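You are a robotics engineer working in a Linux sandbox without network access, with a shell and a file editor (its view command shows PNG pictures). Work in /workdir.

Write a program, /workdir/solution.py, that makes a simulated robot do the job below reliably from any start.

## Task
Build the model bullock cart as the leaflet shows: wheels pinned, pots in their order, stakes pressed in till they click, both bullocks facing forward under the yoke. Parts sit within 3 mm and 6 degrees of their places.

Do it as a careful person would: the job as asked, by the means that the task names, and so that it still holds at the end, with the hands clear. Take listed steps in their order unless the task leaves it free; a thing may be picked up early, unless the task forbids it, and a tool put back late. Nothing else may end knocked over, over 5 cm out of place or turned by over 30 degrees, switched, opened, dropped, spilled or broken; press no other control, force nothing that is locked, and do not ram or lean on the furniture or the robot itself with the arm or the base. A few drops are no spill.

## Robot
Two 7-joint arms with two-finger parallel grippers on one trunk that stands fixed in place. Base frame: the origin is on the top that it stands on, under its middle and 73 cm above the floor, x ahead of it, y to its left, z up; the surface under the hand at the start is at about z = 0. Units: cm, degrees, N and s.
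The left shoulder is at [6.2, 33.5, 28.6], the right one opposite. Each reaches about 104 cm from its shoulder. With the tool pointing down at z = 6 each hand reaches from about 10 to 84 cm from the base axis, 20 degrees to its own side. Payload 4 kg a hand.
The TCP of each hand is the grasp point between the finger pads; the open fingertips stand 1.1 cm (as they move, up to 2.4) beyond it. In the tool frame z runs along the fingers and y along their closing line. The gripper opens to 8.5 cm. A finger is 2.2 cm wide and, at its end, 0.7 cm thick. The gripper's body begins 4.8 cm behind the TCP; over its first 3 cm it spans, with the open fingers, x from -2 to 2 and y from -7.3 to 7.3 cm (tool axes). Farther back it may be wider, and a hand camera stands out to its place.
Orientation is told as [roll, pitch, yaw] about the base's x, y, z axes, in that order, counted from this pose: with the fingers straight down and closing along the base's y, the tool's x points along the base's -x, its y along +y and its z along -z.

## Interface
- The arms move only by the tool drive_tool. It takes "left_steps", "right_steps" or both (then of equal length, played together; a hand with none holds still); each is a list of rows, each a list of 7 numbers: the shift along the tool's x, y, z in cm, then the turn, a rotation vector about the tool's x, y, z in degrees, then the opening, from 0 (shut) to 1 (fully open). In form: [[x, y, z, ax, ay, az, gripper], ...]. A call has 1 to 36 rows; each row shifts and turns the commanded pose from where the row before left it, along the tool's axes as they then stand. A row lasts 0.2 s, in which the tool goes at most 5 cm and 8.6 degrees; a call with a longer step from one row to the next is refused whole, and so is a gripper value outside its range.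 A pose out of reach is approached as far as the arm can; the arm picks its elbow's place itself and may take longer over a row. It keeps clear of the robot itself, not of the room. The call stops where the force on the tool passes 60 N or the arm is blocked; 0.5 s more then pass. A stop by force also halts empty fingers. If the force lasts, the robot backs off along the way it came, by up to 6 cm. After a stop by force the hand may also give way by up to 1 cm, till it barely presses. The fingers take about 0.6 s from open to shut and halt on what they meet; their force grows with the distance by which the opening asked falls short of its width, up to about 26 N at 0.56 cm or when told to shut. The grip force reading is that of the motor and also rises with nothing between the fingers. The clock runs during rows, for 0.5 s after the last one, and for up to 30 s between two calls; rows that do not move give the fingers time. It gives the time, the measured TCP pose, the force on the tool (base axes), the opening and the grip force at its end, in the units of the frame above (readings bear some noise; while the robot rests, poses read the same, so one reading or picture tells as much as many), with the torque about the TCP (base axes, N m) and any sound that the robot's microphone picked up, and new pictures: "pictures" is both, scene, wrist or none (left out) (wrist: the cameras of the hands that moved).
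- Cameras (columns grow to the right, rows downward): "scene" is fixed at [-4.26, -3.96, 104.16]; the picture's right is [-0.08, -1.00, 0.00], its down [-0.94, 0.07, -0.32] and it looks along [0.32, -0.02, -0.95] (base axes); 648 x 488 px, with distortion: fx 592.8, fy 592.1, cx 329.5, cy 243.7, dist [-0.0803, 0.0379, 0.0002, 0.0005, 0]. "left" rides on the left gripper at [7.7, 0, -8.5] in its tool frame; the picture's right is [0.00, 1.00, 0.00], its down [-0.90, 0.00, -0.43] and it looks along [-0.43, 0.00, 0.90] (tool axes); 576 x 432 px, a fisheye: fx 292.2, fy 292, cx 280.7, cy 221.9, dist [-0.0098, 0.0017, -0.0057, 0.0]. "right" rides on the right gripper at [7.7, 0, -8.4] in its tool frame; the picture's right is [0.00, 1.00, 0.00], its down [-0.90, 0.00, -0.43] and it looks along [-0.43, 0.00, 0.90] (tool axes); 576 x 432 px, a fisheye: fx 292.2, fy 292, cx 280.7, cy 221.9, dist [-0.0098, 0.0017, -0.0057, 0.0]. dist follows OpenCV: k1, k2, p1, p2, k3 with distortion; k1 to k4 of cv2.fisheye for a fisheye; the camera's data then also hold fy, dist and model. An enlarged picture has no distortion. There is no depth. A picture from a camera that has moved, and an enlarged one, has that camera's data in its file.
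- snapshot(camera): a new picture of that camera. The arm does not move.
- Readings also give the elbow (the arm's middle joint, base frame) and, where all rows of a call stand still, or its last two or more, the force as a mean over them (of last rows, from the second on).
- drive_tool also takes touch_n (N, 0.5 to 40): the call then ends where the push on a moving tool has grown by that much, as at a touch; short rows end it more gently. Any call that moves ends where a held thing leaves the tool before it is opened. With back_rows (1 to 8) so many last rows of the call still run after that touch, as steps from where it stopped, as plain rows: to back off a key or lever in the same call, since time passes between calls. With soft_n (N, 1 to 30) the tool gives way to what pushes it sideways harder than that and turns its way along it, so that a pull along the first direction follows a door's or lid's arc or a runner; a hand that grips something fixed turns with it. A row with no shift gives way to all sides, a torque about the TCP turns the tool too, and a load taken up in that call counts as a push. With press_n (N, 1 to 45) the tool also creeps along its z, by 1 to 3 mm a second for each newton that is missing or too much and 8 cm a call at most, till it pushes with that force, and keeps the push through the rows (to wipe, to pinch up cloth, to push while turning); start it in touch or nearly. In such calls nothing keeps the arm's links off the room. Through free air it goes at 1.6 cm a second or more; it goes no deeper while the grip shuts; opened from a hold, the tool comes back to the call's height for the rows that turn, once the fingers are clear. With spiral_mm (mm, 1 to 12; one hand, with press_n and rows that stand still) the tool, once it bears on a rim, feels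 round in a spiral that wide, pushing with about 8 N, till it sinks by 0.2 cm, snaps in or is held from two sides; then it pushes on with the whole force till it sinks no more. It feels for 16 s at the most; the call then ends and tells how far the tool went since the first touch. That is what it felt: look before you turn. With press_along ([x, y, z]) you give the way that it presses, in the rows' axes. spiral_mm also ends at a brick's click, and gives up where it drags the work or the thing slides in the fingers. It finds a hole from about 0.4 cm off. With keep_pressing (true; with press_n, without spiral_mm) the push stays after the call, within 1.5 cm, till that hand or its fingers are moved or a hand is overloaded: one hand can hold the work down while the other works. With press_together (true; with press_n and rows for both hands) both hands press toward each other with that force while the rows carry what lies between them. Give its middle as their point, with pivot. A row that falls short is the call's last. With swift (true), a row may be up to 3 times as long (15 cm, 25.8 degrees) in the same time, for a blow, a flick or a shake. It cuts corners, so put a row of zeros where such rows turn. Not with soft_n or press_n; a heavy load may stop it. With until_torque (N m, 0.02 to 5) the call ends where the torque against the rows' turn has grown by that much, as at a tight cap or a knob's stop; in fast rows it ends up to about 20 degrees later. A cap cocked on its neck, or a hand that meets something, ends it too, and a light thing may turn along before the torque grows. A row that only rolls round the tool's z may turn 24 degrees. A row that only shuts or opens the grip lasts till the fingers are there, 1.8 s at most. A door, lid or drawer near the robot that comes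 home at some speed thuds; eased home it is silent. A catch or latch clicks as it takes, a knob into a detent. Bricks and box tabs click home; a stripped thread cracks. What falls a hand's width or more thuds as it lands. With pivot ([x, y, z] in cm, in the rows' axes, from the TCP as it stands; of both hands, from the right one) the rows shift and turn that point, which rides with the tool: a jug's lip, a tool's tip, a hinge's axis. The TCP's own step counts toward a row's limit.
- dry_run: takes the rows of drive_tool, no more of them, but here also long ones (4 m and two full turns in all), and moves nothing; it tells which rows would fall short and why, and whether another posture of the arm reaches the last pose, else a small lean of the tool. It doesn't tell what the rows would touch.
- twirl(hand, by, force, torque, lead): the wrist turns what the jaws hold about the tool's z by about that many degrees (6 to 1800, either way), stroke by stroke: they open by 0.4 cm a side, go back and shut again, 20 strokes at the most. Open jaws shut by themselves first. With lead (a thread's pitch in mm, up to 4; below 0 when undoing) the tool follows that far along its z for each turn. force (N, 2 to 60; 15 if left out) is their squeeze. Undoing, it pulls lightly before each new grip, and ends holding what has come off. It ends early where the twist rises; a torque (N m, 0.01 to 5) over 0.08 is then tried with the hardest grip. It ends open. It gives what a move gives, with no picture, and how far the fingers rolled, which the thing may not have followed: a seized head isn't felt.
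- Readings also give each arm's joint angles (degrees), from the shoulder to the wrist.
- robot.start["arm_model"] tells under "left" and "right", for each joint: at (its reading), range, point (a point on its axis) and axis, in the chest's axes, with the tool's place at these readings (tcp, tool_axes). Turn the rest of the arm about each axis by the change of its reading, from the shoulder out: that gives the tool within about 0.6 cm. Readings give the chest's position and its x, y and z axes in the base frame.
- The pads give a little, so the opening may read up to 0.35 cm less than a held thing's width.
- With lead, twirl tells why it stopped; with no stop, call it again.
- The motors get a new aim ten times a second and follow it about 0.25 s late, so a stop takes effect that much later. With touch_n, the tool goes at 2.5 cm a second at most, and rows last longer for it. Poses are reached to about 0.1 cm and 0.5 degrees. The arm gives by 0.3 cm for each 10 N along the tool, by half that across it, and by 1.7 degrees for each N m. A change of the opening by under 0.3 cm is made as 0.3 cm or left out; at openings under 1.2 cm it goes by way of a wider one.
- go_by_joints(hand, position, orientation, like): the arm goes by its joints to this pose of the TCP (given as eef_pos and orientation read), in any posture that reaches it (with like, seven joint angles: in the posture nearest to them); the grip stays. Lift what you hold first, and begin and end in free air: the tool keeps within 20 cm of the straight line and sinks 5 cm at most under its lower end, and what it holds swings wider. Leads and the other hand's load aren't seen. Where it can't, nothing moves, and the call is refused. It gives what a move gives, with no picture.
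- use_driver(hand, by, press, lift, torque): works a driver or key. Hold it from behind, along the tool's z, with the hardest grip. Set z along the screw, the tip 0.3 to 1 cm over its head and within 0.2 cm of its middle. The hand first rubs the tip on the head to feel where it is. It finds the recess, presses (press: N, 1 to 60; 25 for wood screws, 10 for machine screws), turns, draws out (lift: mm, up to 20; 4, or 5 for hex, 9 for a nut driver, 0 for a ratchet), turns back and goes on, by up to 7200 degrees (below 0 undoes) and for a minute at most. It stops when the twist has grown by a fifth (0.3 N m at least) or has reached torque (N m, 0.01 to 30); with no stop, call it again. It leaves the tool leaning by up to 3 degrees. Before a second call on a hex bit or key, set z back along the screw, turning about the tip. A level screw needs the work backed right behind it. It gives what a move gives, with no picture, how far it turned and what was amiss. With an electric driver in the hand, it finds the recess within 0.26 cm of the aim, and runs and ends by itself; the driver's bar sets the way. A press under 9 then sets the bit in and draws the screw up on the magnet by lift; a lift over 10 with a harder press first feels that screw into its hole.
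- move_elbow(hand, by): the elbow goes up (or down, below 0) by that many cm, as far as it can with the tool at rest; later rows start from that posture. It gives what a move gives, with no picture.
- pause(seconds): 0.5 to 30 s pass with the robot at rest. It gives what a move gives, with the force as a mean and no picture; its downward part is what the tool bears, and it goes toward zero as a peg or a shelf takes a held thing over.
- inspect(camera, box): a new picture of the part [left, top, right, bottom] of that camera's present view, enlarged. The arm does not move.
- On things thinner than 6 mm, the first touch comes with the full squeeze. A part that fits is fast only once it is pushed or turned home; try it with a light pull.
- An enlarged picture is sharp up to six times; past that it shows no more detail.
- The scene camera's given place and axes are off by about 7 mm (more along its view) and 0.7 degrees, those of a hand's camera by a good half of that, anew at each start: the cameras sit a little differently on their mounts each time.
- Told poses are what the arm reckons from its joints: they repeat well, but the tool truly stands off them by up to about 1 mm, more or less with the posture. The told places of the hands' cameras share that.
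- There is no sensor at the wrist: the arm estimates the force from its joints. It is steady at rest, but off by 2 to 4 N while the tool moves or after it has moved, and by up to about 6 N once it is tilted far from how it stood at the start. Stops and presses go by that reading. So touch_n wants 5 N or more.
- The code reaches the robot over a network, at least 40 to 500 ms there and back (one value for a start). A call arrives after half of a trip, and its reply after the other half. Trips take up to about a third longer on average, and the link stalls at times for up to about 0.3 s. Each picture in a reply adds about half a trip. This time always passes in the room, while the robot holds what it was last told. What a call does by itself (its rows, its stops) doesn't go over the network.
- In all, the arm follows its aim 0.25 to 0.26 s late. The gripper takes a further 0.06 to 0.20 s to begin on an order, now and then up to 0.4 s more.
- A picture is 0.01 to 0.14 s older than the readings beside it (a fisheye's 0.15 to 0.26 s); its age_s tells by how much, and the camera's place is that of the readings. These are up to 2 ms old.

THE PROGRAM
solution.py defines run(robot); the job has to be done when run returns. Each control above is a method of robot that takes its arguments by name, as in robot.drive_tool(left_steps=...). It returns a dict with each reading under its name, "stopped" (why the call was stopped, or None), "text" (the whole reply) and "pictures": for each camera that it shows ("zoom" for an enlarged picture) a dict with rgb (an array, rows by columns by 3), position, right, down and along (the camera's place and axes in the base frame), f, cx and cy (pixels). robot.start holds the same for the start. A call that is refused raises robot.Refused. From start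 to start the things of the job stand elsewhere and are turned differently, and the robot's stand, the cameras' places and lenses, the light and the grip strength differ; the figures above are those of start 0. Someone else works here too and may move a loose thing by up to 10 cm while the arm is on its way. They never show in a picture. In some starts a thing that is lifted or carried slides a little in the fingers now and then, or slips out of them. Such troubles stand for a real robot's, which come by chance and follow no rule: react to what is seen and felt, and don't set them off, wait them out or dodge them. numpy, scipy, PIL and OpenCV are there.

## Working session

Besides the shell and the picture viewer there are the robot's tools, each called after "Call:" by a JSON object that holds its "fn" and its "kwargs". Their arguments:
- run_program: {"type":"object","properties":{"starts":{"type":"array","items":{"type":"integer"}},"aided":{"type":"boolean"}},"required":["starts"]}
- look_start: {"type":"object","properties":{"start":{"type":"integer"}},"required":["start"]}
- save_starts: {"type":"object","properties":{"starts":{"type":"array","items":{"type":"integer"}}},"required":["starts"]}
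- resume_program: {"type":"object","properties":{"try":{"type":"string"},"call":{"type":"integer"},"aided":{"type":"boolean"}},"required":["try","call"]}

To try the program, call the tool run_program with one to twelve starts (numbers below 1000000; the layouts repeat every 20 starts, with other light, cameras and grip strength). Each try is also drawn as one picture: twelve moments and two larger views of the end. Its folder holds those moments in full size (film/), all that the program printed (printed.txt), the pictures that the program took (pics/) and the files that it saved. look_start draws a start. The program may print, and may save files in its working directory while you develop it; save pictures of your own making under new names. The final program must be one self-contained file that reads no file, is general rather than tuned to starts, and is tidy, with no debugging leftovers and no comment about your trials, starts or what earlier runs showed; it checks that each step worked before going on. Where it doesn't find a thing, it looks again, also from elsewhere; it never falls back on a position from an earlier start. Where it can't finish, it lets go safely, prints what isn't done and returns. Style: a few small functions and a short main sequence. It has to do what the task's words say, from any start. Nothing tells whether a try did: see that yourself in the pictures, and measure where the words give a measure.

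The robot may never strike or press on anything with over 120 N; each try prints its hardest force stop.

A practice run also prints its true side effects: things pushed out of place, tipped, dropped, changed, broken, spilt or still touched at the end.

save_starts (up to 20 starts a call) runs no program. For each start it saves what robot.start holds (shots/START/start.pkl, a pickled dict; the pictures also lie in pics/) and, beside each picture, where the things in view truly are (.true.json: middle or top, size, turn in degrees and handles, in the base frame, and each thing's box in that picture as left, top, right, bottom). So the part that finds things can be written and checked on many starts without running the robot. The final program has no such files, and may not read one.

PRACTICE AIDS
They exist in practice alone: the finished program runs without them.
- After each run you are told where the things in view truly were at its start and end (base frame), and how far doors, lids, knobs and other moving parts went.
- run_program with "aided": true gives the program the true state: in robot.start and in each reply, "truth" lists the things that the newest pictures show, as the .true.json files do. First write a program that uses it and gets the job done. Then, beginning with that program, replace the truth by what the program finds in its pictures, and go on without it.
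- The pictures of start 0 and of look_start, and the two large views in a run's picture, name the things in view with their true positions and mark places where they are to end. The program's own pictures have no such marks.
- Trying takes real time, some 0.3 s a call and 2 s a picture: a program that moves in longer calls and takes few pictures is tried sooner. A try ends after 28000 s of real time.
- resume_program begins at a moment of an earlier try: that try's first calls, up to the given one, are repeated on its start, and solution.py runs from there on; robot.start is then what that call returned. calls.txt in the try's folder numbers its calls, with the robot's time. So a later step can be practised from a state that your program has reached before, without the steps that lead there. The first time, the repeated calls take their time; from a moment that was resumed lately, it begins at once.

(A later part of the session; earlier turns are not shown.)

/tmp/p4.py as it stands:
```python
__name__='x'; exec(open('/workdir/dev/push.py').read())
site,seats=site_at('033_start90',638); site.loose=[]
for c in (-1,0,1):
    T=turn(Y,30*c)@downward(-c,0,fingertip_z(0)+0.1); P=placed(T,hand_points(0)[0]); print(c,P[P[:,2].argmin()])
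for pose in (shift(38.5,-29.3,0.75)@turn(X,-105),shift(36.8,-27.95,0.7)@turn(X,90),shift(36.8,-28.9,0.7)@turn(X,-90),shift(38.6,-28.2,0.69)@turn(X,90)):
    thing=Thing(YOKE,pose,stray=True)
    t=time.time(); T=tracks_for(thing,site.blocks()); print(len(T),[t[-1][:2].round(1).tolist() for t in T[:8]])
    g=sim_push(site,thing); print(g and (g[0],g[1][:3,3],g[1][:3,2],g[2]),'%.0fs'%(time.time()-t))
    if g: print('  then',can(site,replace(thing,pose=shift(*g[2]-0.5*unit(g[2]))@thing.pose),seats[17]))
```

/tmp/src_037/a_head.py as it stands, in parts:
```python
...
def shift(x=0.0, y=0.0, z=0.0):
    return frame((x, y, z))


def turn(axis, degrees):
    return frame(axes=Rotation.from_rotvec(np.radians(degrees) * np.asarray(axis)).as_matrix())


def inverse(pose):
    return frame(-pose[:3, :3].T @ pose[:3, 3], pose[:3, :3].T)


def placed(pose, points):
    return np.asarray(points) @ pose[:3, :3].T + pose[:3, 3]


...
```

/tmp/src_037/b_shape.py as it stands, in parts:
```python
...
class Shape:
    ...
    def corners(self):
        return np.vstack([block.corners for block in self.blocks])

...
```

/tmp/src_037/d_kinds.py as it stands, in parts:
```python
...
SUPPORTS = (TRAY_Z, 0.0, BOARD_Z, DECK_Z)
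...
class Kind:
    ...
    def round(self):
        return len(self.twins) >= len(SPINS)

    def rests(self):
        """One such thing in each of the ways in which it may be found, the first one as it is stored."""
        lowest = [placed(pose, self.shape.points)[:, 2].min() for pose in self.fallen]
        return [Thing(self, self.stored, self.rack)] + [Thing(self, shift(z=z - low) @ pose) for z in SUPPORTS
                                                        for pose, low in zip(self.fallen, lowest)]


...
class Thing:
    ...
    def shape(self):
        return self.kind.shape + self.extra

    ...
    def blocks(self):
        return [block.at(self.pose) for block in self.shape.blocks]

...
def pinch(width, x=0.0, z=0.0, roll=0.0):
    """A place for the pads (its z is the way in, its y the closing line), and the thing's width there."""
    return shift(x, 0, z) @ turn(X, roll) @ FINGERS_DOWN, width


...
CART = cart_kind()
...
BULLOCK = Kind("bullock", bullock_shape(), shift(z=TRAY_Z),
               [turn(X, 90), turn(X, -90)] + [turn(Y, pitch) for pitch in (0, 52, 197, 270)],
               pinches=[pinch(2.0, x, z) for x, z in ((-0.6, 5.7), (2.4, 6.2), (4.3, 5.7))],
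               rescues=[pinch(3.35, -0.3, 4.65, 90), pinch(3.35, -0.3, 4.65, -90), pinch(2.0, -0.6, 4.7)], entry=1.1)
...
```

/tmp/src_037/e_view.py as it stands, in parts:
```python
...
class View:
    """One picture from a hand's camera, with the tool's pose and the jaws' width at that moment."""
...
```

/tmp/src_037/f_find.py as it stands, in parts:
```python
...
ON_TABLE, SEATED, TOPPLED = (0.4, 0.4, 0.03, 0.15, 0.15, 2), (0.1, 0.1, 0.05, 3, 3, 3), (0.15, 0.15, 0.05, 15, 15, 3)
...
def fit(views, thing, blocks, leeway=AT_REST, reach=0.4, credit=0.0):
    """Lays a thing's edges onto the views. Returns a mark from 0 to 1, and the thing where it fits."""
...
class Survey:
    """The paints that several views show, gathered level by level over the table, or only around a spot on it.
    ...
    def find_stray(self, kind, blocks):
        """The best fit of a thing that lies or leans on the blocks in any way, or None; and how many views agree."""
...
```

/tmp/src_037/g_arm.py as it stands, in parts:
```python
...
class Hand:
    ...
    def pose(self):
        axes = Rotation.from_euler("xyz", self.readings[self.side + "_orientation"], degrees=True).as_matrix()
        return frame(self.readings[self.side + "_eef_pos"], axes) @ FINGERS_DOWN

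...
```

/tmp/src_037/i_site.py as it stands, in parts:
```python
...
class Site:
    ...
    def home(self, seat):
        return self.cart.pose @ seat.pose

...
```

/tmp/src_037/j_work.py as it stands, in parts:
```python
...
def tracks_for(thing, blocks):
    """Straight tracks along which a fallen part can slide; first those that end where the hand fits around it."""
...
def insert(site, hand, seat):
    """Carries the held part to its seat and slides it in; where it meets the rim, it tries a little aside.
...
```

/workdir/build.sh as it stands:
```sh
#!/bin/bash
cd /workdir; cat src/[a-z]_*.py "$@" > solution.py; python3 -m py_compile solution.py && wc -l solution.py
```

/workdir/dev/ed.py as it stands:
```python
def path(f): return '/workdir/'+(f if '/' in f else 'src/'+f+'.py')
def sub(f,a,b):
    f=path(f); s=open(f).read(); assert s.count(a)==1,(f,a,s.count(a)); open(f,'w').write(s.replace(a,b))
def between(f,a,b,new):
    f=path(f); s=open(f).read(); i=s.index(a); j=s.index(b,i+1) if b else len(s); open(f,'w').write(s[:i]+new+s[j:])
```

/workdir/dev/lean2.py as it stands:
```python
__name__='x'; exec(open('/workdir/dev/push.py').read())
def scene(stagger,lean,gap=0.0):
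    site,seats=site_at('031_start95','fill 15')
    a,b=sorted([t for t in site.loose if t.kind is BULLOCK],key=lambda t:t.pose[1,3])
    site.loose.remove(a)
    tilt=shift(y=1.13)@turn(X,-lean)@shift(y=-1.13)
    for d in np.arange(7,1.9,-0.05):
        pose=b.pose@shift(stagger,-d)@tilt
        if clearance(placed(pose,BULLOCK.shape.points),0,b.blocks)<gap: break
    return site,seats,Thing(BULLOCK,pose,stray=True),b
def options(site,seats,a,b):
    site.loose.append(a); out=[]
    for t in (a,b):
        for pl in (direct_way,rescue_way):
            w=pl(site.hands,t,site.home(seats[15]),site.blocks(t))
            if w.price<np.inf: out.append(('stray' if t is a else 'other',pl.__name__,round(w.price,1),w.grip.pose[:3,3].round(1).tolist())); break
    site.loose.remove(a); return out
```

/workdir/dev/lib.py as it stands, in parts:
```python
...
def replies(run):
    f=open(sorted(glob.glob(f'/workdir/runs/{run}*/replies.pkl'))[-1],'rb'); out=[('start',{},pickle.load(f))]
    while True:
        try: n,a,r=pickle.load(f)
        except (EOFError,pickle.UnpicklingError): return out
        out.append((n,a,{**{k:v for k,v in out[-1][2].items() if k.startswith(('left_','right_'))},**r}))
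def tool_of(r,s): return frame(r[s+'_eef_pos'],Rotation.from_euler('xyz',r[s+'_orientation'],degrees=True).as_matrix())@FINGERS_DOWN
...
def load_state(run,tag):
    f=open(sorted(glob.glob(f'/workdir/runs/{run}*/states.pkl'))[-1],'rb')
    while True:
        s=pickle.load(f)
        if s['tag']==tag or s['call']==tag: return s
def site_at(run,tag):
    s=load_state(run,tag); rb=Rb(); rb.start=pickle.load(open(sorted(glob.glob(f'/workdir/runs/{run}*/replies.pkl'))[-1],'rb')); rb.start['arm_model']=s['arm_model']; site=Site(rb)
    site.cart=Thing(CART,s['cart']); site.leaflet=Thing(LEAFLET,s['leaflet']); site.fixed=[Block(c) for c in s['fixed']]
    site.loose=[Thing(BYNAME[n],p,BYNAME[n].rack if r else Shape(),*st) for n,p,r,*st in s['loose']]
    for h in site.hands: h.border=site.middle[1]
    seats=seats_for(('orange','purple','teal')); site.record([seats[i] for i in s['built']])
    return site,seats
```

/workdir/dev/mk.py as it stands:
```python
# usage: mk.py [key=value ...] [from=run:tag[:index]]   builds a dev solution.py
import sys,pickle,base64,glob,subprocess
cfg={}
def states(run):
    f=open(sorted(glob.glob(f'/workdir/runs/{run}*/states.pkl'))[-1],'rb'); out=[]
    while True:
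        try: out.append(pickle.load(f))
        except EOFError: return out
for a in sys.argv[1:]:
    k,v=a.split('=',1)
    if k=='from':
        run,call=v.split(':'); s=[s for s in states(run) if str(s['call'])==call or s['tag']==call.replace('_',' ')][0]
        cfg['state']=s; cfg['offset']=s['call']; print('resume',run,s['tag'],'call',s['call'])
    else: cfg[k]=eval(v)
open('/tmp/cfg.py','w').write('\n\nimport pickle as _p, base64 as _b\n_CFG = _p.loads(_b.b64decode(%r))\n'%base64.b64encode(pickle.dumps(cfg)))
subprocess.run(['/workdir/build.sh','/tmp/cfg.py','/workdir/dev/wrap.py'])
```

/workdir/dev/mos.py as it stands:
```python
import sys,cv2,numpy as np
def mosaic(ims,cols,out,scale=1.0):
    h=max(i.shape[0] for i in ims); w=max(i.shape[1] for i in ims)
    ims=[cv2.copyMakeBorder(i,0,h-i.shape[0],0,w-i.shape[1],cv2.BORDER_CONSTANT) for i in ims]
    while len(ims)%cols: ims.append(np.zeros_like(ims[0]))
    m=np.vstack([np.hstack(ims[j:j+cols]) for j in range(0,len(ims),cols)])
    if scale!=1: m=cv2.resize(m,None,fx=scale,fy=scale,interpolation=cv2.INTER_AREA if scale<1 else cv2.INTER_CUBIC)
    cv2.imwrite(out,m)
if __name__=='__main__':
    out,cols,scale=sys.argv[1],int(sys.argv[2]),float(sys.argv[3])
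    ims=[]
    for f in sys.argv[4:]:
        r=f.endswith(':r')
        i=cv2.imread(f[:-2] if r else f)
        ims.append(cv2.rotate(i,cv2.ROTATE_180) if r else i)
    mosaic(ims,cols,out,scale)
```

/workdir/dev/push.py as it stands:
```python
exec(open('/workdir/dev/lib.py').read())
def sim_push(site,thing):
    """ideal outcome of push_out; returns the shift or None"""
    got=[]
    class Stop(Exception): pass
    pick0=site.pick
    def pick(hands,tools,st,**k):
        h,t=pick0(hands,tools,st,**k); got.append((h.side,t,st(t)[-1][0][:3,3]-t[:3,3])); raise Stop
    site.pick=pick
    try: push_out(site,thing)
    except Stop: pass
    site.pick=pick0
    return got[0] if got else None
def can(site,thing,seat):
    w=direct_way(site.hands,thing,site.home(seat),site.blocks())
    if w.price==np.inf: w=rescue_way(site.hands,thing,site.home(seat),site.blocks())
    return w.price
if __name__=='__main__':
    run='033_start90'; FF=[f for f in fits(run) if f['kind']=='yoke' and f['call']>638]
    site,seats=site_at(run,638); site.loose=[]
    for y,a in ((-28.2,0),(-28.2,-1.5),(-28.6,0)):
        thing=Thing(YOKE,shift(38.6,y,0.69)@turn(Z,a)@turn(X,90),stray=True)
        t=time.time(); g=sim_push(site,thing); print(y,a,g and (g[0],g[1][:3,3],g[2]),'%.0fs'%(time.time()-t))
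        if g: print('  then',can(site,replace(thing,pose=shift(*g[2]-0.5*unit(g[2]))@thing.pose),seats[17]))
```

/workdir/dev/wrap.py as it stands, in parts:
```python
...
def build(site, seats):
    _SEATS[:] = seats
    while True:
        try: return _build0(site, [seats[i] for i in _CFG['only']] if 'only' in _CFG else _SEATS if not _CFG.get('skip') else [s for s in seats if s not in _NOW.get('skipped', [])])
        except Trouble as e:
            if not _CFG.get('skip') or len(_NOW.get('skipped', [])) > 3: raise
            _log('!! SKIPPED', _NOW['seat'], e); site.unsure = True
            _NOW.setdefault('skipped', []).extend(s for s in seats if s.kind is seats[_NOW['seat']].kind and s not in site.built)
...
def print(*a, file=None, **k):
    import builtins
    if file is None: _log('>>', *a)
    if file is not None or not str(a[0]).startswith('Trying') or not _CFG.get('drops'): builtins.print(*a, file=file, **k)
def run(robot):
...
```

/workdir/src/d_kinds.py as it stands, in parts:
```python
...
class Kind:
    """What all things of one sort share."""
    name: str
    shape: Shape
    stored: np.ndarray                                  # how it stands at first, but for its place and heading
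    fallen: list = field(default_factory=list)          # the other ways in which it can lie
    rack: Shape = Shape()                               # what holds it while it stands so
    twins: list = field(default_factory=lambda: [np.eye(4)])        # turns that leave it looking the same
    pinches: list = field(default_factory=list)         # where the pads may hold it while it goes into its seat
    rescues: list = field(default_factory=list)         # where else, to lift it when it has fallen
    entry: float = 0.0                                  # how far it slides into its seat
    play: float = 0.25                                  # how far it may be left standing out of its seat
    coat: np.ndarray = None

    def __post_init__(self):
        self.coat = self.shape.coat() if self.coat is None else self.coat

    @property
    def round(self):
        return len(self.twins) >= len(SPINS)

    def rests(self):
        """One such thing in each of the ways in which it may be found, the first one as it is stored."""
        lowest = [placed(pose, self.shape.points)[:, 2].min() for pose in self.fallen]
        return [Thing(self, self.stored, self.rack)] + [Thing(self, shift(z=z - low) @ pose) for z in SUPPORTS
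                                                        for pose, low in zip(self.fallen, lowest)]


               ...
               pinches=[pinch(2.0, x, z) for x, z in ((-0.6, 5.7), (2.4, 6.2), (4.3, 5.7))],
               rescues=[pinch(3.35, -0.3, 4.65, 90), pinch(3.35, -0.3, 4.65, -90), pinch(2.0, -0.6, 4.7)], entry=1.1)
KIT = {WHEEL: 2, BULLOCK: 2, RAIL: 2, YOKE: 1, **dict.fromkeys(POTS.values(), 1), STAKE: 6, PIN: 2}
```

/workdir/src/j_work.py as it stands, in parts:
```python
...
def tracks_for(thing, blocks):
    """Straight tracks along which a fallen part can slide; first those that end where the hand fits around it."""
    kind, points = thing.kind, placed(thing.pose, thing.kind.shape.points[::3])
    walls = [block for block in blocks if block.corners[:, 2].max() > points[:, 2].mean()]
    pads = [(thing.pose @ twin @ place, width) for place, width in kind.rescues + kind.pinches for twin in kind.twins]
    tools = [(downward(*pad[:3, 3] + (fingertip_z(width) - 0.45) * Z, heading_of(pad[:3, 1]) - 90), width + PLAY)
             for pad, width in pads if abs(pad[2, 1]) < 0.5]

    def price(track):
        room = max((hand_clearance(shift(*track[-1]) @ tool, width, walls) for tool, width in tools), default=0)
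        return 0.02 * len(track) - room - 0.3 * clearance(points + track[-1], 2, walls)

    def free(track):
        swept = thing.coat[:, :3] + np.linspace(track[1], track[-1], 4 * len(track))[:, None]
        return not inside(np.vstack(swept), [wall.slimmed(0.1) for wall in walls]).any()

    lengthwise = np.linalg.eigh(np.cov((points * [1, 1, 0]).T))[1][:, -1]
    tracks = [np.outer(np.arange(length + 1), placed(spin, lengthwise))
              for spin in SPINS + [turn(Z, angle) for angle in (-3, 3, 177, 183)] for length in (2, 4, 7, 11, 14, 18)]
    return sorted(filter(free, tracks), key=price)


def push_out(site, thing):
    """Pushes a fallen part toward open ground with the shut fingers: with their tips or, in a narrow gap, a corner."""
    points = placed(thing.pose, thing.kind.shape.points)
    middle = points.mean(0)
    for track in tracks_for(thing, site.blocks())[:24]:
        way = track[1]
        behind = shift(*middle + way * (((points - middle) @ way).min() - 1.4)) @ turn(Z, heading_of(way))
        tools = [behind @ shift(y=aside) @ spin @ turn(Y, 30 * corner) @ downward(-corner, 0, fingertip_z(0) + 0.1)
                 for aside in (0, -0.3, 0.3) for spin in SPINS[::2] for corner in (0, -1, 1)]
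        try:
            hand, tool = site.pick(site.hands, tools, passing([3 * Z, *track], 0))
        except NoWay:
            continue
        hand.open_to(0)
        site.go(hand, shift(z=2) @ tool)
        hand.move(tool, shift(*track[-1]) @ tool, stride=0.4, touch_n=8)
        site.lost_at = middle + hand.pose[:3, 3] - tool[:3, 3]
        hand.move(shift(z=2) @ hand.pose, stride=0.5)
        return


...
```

```bash
cd /workdir; cat > /tmp/e.py <<'EOF'
import sys; sys.path.insert(0,'/workdir/dev')
from ed import *
sub('j_work','tracks_for(thing, site.blocks())[:24]:','tracks_for(thing, site.blocks()):')
sub('d_kinds','''               rescues=[pinch(3.35, -0.3, 4.65, 90), pinch(3.35, -0.3, 4.65, -90), pinch(2.0, -0.6, 4.7)], entry=1.1)''',
'''               rescues=[pinch(3.35, -0.3, 4.65, 90), pinch(3.35, -0.3, 4.65, -90)]
               + [pinch(2.0, x, z) for x, z in ((-0.6, 4.7), (-3.2, 5.4), (7.0, 5.7))], entry=1.1)''')
EOF
python3 /tmp/e.py; cat > /tmp/p5.py <<'EOF'
exec(open('/workdir/dev/lean2.py').read())
for stagger,lean in eval(sys.argv[1]):
    site,seats,a,b=scene(stagger,lean)
    t=time.time(); o=options(site,seats,a,b); print(stagger,lean,o,'%.0fs'%(time.time()-t))
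    t=time.time(); g=sim_push(site,a); print('   push',g and (g[0],(inverse(a.pose)@g[1])[:3,3],g[1][:3,2],g[2]),'%.0fs'%(time.time()-t),flush=True)
EOF
python3 /tmp/p5.py "[(-1.6,22),(-0.6,22),(0,22)]" > /tmp/o1 & python3 /tmp/p5.py "[(1.2,22),(-1.0,0),(-2.2,22)]" > /tmp/o2; wait; cat /tmp/o1 /tmp/o2
```

```text
-1.6 22 [('stray', 'rescue_way', np.float64(3.9), [-3.9, 0.0, 6.9]), ('other', 'rescue_way', np.float64(3.4), [8.5, 0.0, 7.0])] 11s
   push ('right', array([-5.09, -0.51,  6.24]), array([-0.38,  0.32, -0.87]), array([17.71, -3.21,  0.  ])) 19s
-0.6 22 [] 13s
   push ('right', array([-5.09, -0.51,  6.24]), array([-0.38,  0.32, -0.87]), array([13.78, -2.5 ,  0.  ])) 14s
0 22 [] 13s
   push ('right', array([-5.09, -0.51,  6.24]), array([-0.38,  0.32, -0.87]), array([13.78, -2.5 ,  0.  ])) 15s
1.2 22 [('stray', 'rescue_way', np.float64(4.3), [8.6, 0.0, 7.2]), ('other', 'rescue_way', np.float64(4.0), [-4.4, -0.0, 7.3])] 13s
   push ('left', array([-5.43, -0.18,  6.21]), array([ 0.,  0., -1.]), array([13.78, -2.5 ,  0.  ])) 15s
-1.0 0 [('stray', 'rescue_way', np.float64(4.3), [-3.9, 0.0, 6.9])] 14s
   push ('left', array([-5.47,  0.06,  6.08]), array([ 0.,  0., -1.]), array([ 3.99, -0.22,  0.  ])) 28s
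-2.2 22 [('stray', 'rescue_way', np.float64(3.7), [-3.2, 0.0, 6.9]), ('other', 'rescue_way', np.float64(2.9), [7.9, 0.0, 7.3])] 13s
   push ('right', array([ 9.35, -2.95,  5.29]), array([-0.38,  0.32, -0.87]), array([-13.78,   2.5 ,   0.  ])) 15s
```

```bash
cd /workdir; cat > /tmp/e.py <<'EOF'
import sys; sys.path.insert(0,'/workdir/dev')
from ed import *
sub('j_work','block.corners[:, 2].max() > points[:, 2].mean()]','block.corners[:, 2].max() > points[:, 2].min() + 0.5]')
EOF
python3 /tmp/e.py; python3 /tmp/p5.py "[(-0.6,22),(0,22),(0,0),(0.3,10)]" > /tmp/o1 & python3 /tmp/p4.py | tail -12 > /tmp/o2; wait; cat /tmp/o1; grep -v "^[0-9]" /tmp/o2; python3 dev/mk.py
```

```text
-0.6 22 [] 18s
   push ('right', array([-5.09, -0.51,  6.24]), array([-0.38,  0.32, -0.87]), array([ 6.89, -1.25,  0.  ])) 9s
0 22 [] 16s
   push ('right', array([-5.09, -0.51,  6.24]), array([-0.38,  0.32, -0.87]), array([ 6.89, -1.25,  0.  ])) 10s
0 0 [] 15s
   push ('left', array([-5.47,  0.06,  6.08]), array([ 0.,  0., -1.]), array([ 3.99, -0.22,  0.  ])) 13s
0.3 10 [] 15s
   push ('right', array([-5.04, -0.89,  6.11]), array([-0.43,  0.26, -0.87]), array([ 4.  , -0.07,  0.  ])) 15s
('right', array([ 45.94, -29.23,   3.4 ]), array([-0.23,  0.44, -0.87]), array([-17.98,   0.77,   0.  ])) 10s
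  then inf
('right', array([ 44.38, -29.14,   3.48]), array([-0.42,  0.28, -0.87]), array([-17.97,   1.09,   0.  ])) 11s
  then 0.6346803622846382
('right', array([ 44.22, -29.12,   3.48]), array([-0.23,  0.44, -0.87]), array([-17.98,   0.79,   0.  ])) 11s
  then 0.6586718368788813
('right', array([ 46.03, -29.15,   3.47]), array([-0.25,  0.44, -0.87]), array([-18.  ,   0.15,   0.  ])) 12s
  then 0.8059263485761369
1919 solution.py
```

Call:
{"fn": "run_program", "kwargs": {"starts": [115]}}

```text
start 115: the program ran to its end; ended at 903 s after 653 calls; force stops 0; side effects: none; picture: runs/038_start115/film.png
truly, at the start (base frame, cm): cart body middle [39.8, 0.0, 4.8], turned -80.0 degrees; cart wheel middle [27.0, 26.2, 5.1], turned -3.0 degrees; brass linchpin middle [32.1, 31.4, 2.2], turned -3.0 degrees; side rail middle [31.8, -37.2, 1.1], turned 0.0 degrees; toy bullock middle [30.4, -28.4, 5.1], turned 0.0 degrees; cart wheel middle [41.0, 25.5, 5.1], turned -3.0 degrees; brass linchpin middle [36.5, 31.2, 2.2], turned -3.0 degrees; side rail middle [31.8, -33.0, 1.1], turned 0.0 degrees; toy bullock middle [30.4, -23.2, 5.1], turned 0.0 degrees; orange pot middle [47.3, -24.0, 3.1], turned 0.0 degrees; purple pot middle [47.3, -36.4, 3.1], turned 0.0 degrees; teal pot middle [47.3, -30.2, 3.1], turned 0.0 degrees; red yoke middle [42.4, -27.7, 1.1], turned 0.0 degrees; yellow stake middle [23.6, 38.5, 3.5], turned -3.0 degrees; yellow stake middle [28.0, 38.3, 3.5], turned -3.0 degrees; yellow stake middle [32.4, 38.1, 3.5], turned -3.0 degrees
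truly, at the end (base frame, cm): cart body middle [39.8, 0.0, 4.8], turned -79.0 degrees; cart wheel middle [43.9, 9.4, 6.3], turned -79.0 degrees; brass linchpin middle [45.8, 9.7, 6.8], turned -7.0 degrees; side rail middle [35.2, 7.7, 12.3], turned 101.0 degrees; toy bullock middle [37.4, -8.1, 6.1], turned -79.0 degrees; cart wheel middle [32.7, 7.3, 6.3], turned -79.0 degrees; brass linchpin middle [30.7, 6.9, 6.8], turned -52.0 degrees; side rail middle [41.4, 8.9, 12.3], turned 100.0 degrees; toy bullock middle [45.0, -6.7, 6.1], turned -80.0 degrees; orange pot middle [37.5, 12.8, 10.2], turned 56.0 degrees; purple pot middle [38.2, 8.3, 10.2], turned 56.0 degrees; teal pot middle [39.2, 3.8, 10.2], turned 55.0 degrees; red yoke middle [41.7, -9.6, 8.7], turned -80.0 degrees; yellow stake middle [42.5, 3.0, 10.4], turned -6.0 degrees; yellow stake middle [41.4, 8.9, 10.4], turned -53.0 degrees; yellow stake middle [40.3, 14.8, 10.4], turned 7.0 degrees
```

```bash
cd /workdir; grep -n "def _restore" -A22 dev/wrap.py; tail -12 dev/wrap.py; sed -n '726,736p' runs/037_start115/calls.txt; python3 - <<'EOF'
exec(open('/workdir/dev/lib.py').read())
s=load_state('038_start115','fill 15'); print({k:(v if k in('tag','call','built','busy','lost_at','unsure') else type(v).__name__) for k,v in s.items()}); print([(l[0],l[1][:3,3]) for l in s['loose']])
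EOF
```

```text
72:def _restore(robot, s):
73-    robot.start = dict(robot.start); robot.start['arm_model'] = s['arm_model']
74-    robot.start['pictures'] = {k: {**v, 'rgb': np.zeros(v['rgb'], np.uint8)} for k, v in s['lens'].items()}
75-    site = Site(robot)
76-    for h, v in zip(site.hands, s['hands']):
77-        h.mount, h.tint, h.opening, h.span, _, h.mishaps, load = v
78-        h.load = load and Thing(_KINDS[load[0]], load[1])
79-        if h.side == s['busy']: site.busy = h
80-    site.cart, site.leaflet, site.fixed = Thing(CART, s['cart']), Thing(LEAFLET, s['leaflet']), [Block(c) for c in s['fixed']]
81-    site.loose = [Thing(_KINDS[n], p, _KINDS[n].rack if r else Shape(), *st) for n, p, r, *st in s['loose']]
82-    for h in site.hands: h.border = site.middle[1]; h.goal = h.pose
83-    seats = seats_for(('orange', 'purple', 'teal')); _SEATS[:] = seats
84-    site.record([seats[i] for i in s['built']]); site.unsure, site.lost_at = s['unsure'], s['lost_at']
85-    return site, seats
86-class _Stop(Exception): pass
87-_fill0 = fill
88-def fill(site, seat):
89-    i = _SEATS.index(seat)
90-    if i > _CFG.get('stop', 99): raise _Stop('stopped before seat %d' % i)
91-    _NOW['seat'] = i; _save(site, 'fill %d' % i)
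92-    _log('== fill', i, seat.kind.name, seat.pose[:3, 3], 'call', _SPY[0].n)
93-    try: return _fill0(site, seat)
94-    except Trouble as e:
    import builtins
    if file is None: _log('>>', *a)
    if file is not None or not str(a[0]).startswith('Trying') or not _CFG.get('drops'): builtins.print(*a, file=file, **k)
def run(robot):
    _SPY[:] = [_Spy(robot)]
    try:
        if 'state' in _CFG:
            site, seats = _restore(_SPY[0], _CFG['state']); build(site, seats); free_hands(site)
        else: _run0(_SPY[0])
    except Exception:
        _log(_tb.format_exc()); print(_tb.format_exc().splitlines()[-1])
    _SPY[0].snapshot(camera='scene')
726 970.5 s snapshot
727 971.5 s drive_tool
728 973.8 s drive_tool
729 974.7 s drive_tool
730 974.9 s snapshot
731 1006.4 s drive_tool
732 1007.4 s drive_tool
733 1010.4 s drive_tool
734 1011.5 s drive_tool
735 1017.3 s drive_tool
736 1018.1 s drive_tool
{'tag': 'fill 15', 'call': 530, 'hands': 'list', 'busy': 'right', 'cart': 'ndarray', 'leaflet': 'ndarray', 'fixed': 'list', 'loose': 'list', 'built': [0, 1, 2, 3, 4, 5, 6, 7, 8, 9, 10, 11, 12, 13, 14], 'unsure': False, 'lost_at': array([30.,  0.,  0.]), 'arm_model': 'dict', 'lens': 'dict'}
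[('bullock', array([ 28.36, -23.15,   0.6 ])), ('bullock', array([ 28.41, -28.37,   0.6 ])), ('yoke', array([ 42.34, -27.68,   0.6 ]))]
```

```bash
cd /workdir; python3 - <<'EOF'
import pickle,base64,subprocess
exec(open('/workdir/dev/lib.py').read())
s=load_state('038_start115','fill 15'); del s['loose'][1]; s['lost_at']=np.array([28.,-27,3]); s['unsure']=True
cfg={'state':s,'offset':730}
open('/tmp/cfg.py','w').write('\n\nimport pickle as _p, base64 as _b\n_CFG = _p.loads(_b.b64decode(%r))\n'%base64.b64encode(pickle.dumps(cfg)))
subprocess.run(['/workdir/build.sh','/tmp/cfg.py','/workdir/dev/wrap.py'])
EOF
```

```text
1919 solution.py
```

Call:
{"fn": "resume_program", "kwargs": {"try": "037_start115", "call": 730}}

```text
start 115: the program ran to its end; ended at 1483 s after 275 calls; force stops 0; side effects: none; picture: runs/039_start115/film.png
truly, at the start (base frame, cm): cart body middle [39.8, 0.0, 4.8], turned -80.0 degrees; cart wheel middle [27.0, 26.2, 5.1], turned -3.0 degrees; brass linchpin middle [32.1, 31.4, 2.2], turned -3.0 degrees; side rail middle [31.8, -37.2, 1.1], turned 0.0 degrees; toy bullock middle [30.4, -28.4, 5.1], turned 0.0 degrees; cart wheel middle [41.0, 25.5, 5.1], turned -3.0 degrees; brass linchpin middle [36.5, 31.2, 2.2], turned -3.0 degrees; side rail middle [31.8, -33.0, 1.1], turned 0.0 degrees; toy bullock middle [30.4, -23.2, 5.1], turned 0.0 degrees; orange pot middle [47.3, -24.0, 3.1], turned 0.0 degrees; purple pot middle [47.3, -36.4, 3.1], turned 0.0 degrees; teal pot middle [47.3, -30.2, 3.1], turned 0.0 degrees; red yoke middle [42.4, -27.7, 1.1], turned 0.0 degrees; yellow stake middle [23.6, 38.5, 3.5], turned -3.0 degrees; yellow stake middle [28.0, 38.3, 3.5], turned -3.0 degrees; yellow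 stake middle [32.4, 38.1, 3.5], turned -3.0 degrees
truly, at the end (base frame, cm): cart body middle [39.8, 0.0, 4.8], turned -79.0 degrees; cart wheel middle [43.9, 9.4, 6.3], turned -80.0 degrees; brass linchpin middle [45.8, 9.8, 6.8], turned -6.0 degrees; side rail middle [35.1, 7.8, 12.3], turned 101.0 degrees; toy bullock middle [37.5, -8.0, 6.1], turned -80.0 degrees; cart wheel middle [32.7, 7.4, 6.3], turned -80.0 degrees; brass linchpin middle [30.7, 7.0, 6.8], turned -52.0 degrees; side rail middle [41.3, 9.0, 12.3], turned 100.0 degrees; toy bullock middle [45.1, -6.7, 6.1], turned -79.0 degrees; orange pot middle [37.4, 12.9, 10.2], turned 55.0 degrees; purple pot middle [38.3, 8.4, 10.2], turned 55.0 degrees; teal pot middle [39.2, 3.9, 10.2], turned 56.0 degrees; red yoke middle [41.7, -9.6, 8.7], turned -80.0 degrees; yellow stake middle [42.5, 3.1, 10.4], turned -4.0 degrees; yellow stake middle [41.4, 9.0, 10.4], turned -57.0 degrees; yellow stake middle [40.3, 14.9, 10.4], turned -8.0 degrees
Trying again: the bullock is not where it was.
```

```bash
cd /workdir; grep -n -E "touch_n|find bullock|rescue_way|direct_way|handover|trouble|== " runs/039_start115/log.txt | cut -c1-190
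```

```text
1:== free call 0
51:== fill 15 bullock [14.1 -3.8  1.5] call 28
64:  find bullock got [([26.8, -25.6, 0.6], [0.0, 0.0, 1.0], np.int64(2))] marks [0.21, 0.21, 0.21, 0.2, 0.2, 0.13, 0.13, 0.13] 10.7s
65:  direct_way none 1.2s
66:  handover none  0.2s
67:  handover none  0.2s
68:  handover none  0.3s
69:  handover none  0.1s
70:  handover none  0.3s
71:  handover 4.95 r w2.00 [32.  0. 17.] 0.3s
72:  rescue_way 3.83 l w2.00 6.5s
87:   #49 l 5r {'touch_n': 9} [ 22.62 -25.51   7.29] [   0.    15.1 -176.9] F [-0.8 -0.8  0.6] w 3.27 
96:   #52 l 1r {'touch_n': 12} [ 22.6  -25.46   7.45] [   0.1   15.  -176.8] F [-0.6 -0.8 -0.6] w 2.0 
105:  handover 4.96 r w2.00 [32.  0. 17.] 0.3s
127:   #64 r 4r {'touch_n': 9} [32.53 -0.7  25.08] [  0.8 -29.3 108.8] F [-0.4 -2.8  1.8] w 3.33 
170:   #81 r 6r {'touch_n': 8} [37.59 -8.87  9.45] [  0.5 -42.9  99.7] F [-1.2 -2.3  3.4] w 2.0 stopped in row 6 (right hand): the force on the tool changed
171:   #82 r 4r {'touch_n': 12} [37.62 -8.96  9.34] [  0.1 -42.7 100. ] F [ 0.2 -4.7  2.6] w 2.0 stopped in row 4 (right hand): the force on the tool changed
184:== fill 16 bullock [14.1  3.8  1.5] call 89
185:  direct_way 0.59 r w2.00 0.5s
196:!! trouble 16 the bullock is not where it was call 93 ['fetch', 'grasp']
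198:== free call 93
252:== fill 16 bullock [14.1  3.8  1.5] call 124
265:  find bullock got [([26.7, -20.5, 2.9], [0.09, 0.96, -0.25], np.int64(3))] marks [0.64, 0.64, 0.64, 0.16, 0.14, 0.13, 0.06, 0.06] 10.8s
278:  find bullock got [([26.8, -20.5, 2.9], [0.09, 0.96, -0.25], np.int64(6))] marks [0.68, 0.68, 0.68, 0.21, 0.2, 0.15, 0.14, 0.13] 18.1s
279:  direct_way none 0.9s
280:  handover 5.83 l w2.00 [32.  0. 17.] 2.4s
281:  rescue_way 0.36 r w3.35 7.4s
293:   #154 r 5r {'touch_n': 9} [ 26.98 -15.56   3.5 ] [ 14.    1.2 174.7] F [ 2.8 -0.4  1.1] w 4.65 
302:   #157 r 1r {'touch_n': 12} [ 26.97 -15.52   3.72] [ 14.4   1.2 174.8] F [-0.7  1.2 -0.7] w 3.4 
311:  handover 6.08 l w2.00 [32.  0. 17.] 1.6s
333:   #169 l 5r {'touch_n': 9} [35.02  5.71 22.98] [ 44.6   0.6 179.9] F [-2.3  0.1 -0.7] w 3.33 
377:   #187 l 6r {'touch_n': 8} [45.15 -7.8   9.9 ] [  0.3   0.1 100.1] F [-2.8 -2.5  4.3] w 2.0 
378:   #188 l 3r {'touch_n': 12} [45.1  -7.84  9.89] [ -0.1  -0.1 100.5] F [-4.  -2.1 11.4] w 2.0 
392:   #194 l 6r {'touch_n': 8} [45.2  -7.94  9.85] [  0.   -1.8 101. ] F [-3.5 -0.2  4.5] w 2.0 
403:== fill 17 yoke [18.3  0.   8.1] call 200
404:  direct_way 0.38 r w1.40 0.3s
418:   #208 r 4r {'touch_n': 9} [ 42.26 -27.75   3.6 ] [ -0.1  -0.3 -90. ] F [1.3 0.7 0.3] w 2.67 
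457:   #221 r 8r {'touch_n': 8} [41.65 -9.62 11.13] [  -0.1   -0.4 -169.6] F [-2.  -0.8  7. ] w 1.4 
537:== free call 271
```

View /workdir/runs/039_start115/film.png

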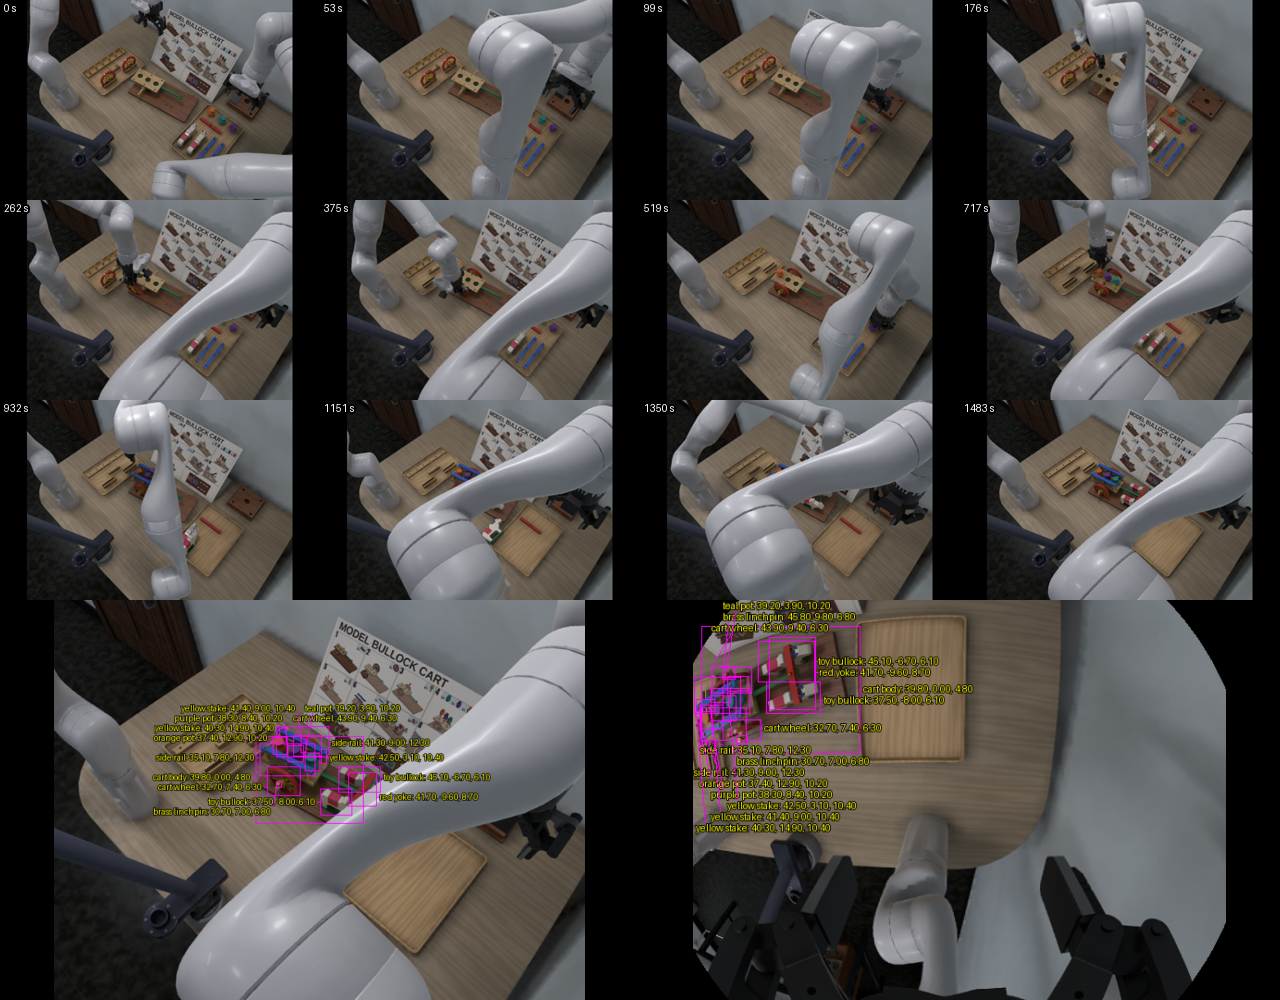

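```bash
cd /workdir; sed -n '52,64p' runs/039_start115/log.txt | grep snapshot; cat > /tmp/p6.py <<'EOF'
exec(open('/workdir/dev/lib.py').read())
R=replies('039_start115'); s=load_state('039_start115','fill 15')
site,seats=site_at('039_start115','fill 15')
idx=[i for i in range(29,46) if R[i][0]=='snapshot'][:3]
views=[]
for i in idx:
    side=R[i][1]['camera']; h=s['hands'][side=='right']
    views.append(View(R[i][2]['pictures'][side],tool_of(R[i][2],side),h[0],R[i][2][side+'_width'],h[1]))
known=[site.leaflet,*site.loose]+[Thing(x.kind,site.home(x)) for x in site.built]
base=list(BULLOCK.fallen)
for extra in ([],[turn(X,20),turn(X,-20)]):
    BULLOCK.fallen=base+extra; t=time.time()
    th,n=Survey(views,known,np.array([28.,-27])).find_stray(BULLOCK,site.blocks())
    print(idx,len(extra),placed(th.pose,(1.9,0,4.5)),th.pose[:3,2],n,round(fit(views,th,site.blocks(),SEATED,0.15)[0],2),'%.0fs'%(time.time()-t))
EOF
python3 /tmp/p6.py
```

```text
   #32 snapshot right 
   #36 snapshot right 
   #40 snapshot right 
[32, 36, 40] 0 [ 28.72 -25.56   5.1 ] [0. 0. 1.] 2 0.22 7s
[32, 36, 40] 2 [ 28.79 -25.96   5.23] [-0.01  0.34  0.94] 3 0.47 7s
```

```bash
cd /workdir; cat > /tmp/e.py <<'EOF'
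import sys; sys.path.insert(0,'/workdir/dev')
from ed import *
sub('d_kinds','''    coat: np.ndarray = None
''','''    leaning: list = field(default_factory=list)         # how it can stand only against something else
    coat: np.ndarray = None
''')
sub('d_kinds','''        lowest = [placed(pose, self.shape.points)[:, 2].min() for pose in self.fallen]
        return [Thing(self, self.stored, self.rack)] + [Thing(self, shift(z=z - low) @ pose) for z in SUPPORTS
                                                        for pose, low in zip(self.fallen, lowest)]
''','''        lies = [shift(z=-placed(pose, self.shape.points)[:, 2].min()) @ pose for pose in self.fallen + self.leaning]
        return [Thing(self, self.stored, self.rack)] + [Thing(self, shift(z=z) @ lie) for z in SUPPORTS for lie in lies]
''')
sub('d_kinds','''((-0.6, 4.7), (-3.2, 5.4), (7.0, 5.7))], entry=1.1)''','''((-0.6, 4.7), (-3.2, 5.4), (7.0, 5.7))],
               entry=1.1, leaning=[turn(X, 20), turn(X, -20)])''')
EOF
python3 /tmp/e.py; ./build.sh /tmp/cfg.py dev/wrap.py; awk 'length>120{print FILENAME": "FNR": "length}' src/*.py; python3 -c "
exec(open('/workdir/dev/lib.py').read()); print(len(BULLOCK.rests()), len(CART.rests()))"
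```

```text
1920 solution.py
33 1
```

Call:
{"fn": "resume_program", "kwargs": {"try": "037_start115", "call": 730}}

```text
start 115: the program ran to its end; ended at 1292 s after 184 calls; force stops 0; side effects: none; picture: runs/040_start115/film.png
truly, at the start (base frame, cm): cart body middle [39.8, 0.0, 4.8], turned -80.0 degrees; cart wheel middle [27.0, 26.2, 5.1], turned -3.0 degrees; brass linchpin middle [32.1, 31.4, 2.2], turned -3.0 degrees; side rail middle [31.8, -37.2, 1.1], turned 0.0 degrees; toy bullock middle [30.4, -28.4, 5.1], turned 0.0 degrees; cart wheel middle [41.0, 25.5, 5.1], turned -3.0 degrees; brass linchpin middle [36.5, 31.2, 2.2], turned -3.0 degrees; side rail middle [31.8, -33.0, 1.1], turned 0.0 degrees; toy bullock middle [30.4, -23.2, 5.1], turned 0.0 degrees; orange pot middle [47.3, -24.0, 3.1], turned 0.0 degrees; purple pot middle [47.3, -36.4, 3.1], turned 0.0 degrees; teal pot middle [47.3, -30.2, 3.1], turned 0.0 degrees; red yoke middle [42.4, -27.7, 1.1], turned 0.0 degrees; yellow stake middle [23.6, 38.5, 3.5], turned -3.0 degrees; yellow stake middle [28.0, 38.3, 3.5], turned -3.0 degrees; yellow stake middle [32.4, 38.1, 3.5], turned -3.0 degrees
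truly, at the end (base frame, cm): cart body middle [39.9, 0.0, 4.8], turned -80.0 degrees; cart wheel middle [43.9, 9.4, 6.3], turned -80.0 degrees; brass linchpin middle [45.9, 9.7, 6.8], turned -6.0 degrees; side rail middle [35.1, 7.8, 12.3], turned 101.0 degrees; toy bullock middle [37.5, -8.2, 6.1], turned -80.0 degrees; cart wheel middle [32.7, 7.3, 6.3], turned -80.0 degrees; brass linchpin middle [30.7, 6.9, 6.8], turned -52.0 degrees; side rail middle [41.4, 8.9, 12.3], turned 100.0 degrees; toy bullock middle [44.9, -6.7, 6.1], turned -81.0 degrees; orange pot middle [37.4, 12.8, 10.2], turned 55.0 degrees; purple pot middle [38.4, 8.3, 10.2], turned 55.0 degrees; teal pot middle [39.2, 3.8, 10.2], turned 55.0 degrees; red yoke middle [41.7, -9.7, 8.7], turned -80.0 degrees; yellow stake middle [42.5, 3.0, 10.4], turned -4.0 degrees; yellow stake middle [41.5, 8.9, 10.4], turned -57.0 degrees; yellow stake middle [40.4, 14.8, 10.4], turned -8.0 degrees
```

```bash
cd /workdir; rm -rf /tmp/src_040; cp -r src /tmp/src_040; ./build.sh; cp solution.py /tmp/solution_final_candidate.py; awk 'length>120' solution.py | wc -l; grep -c -E "_CFG|pickle|open\(" solution.py; python3 -c "import solution; print(solution.run)"
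```

```text
1780 solution.py
0
0
<function run at 0x7fd69149c040>
```

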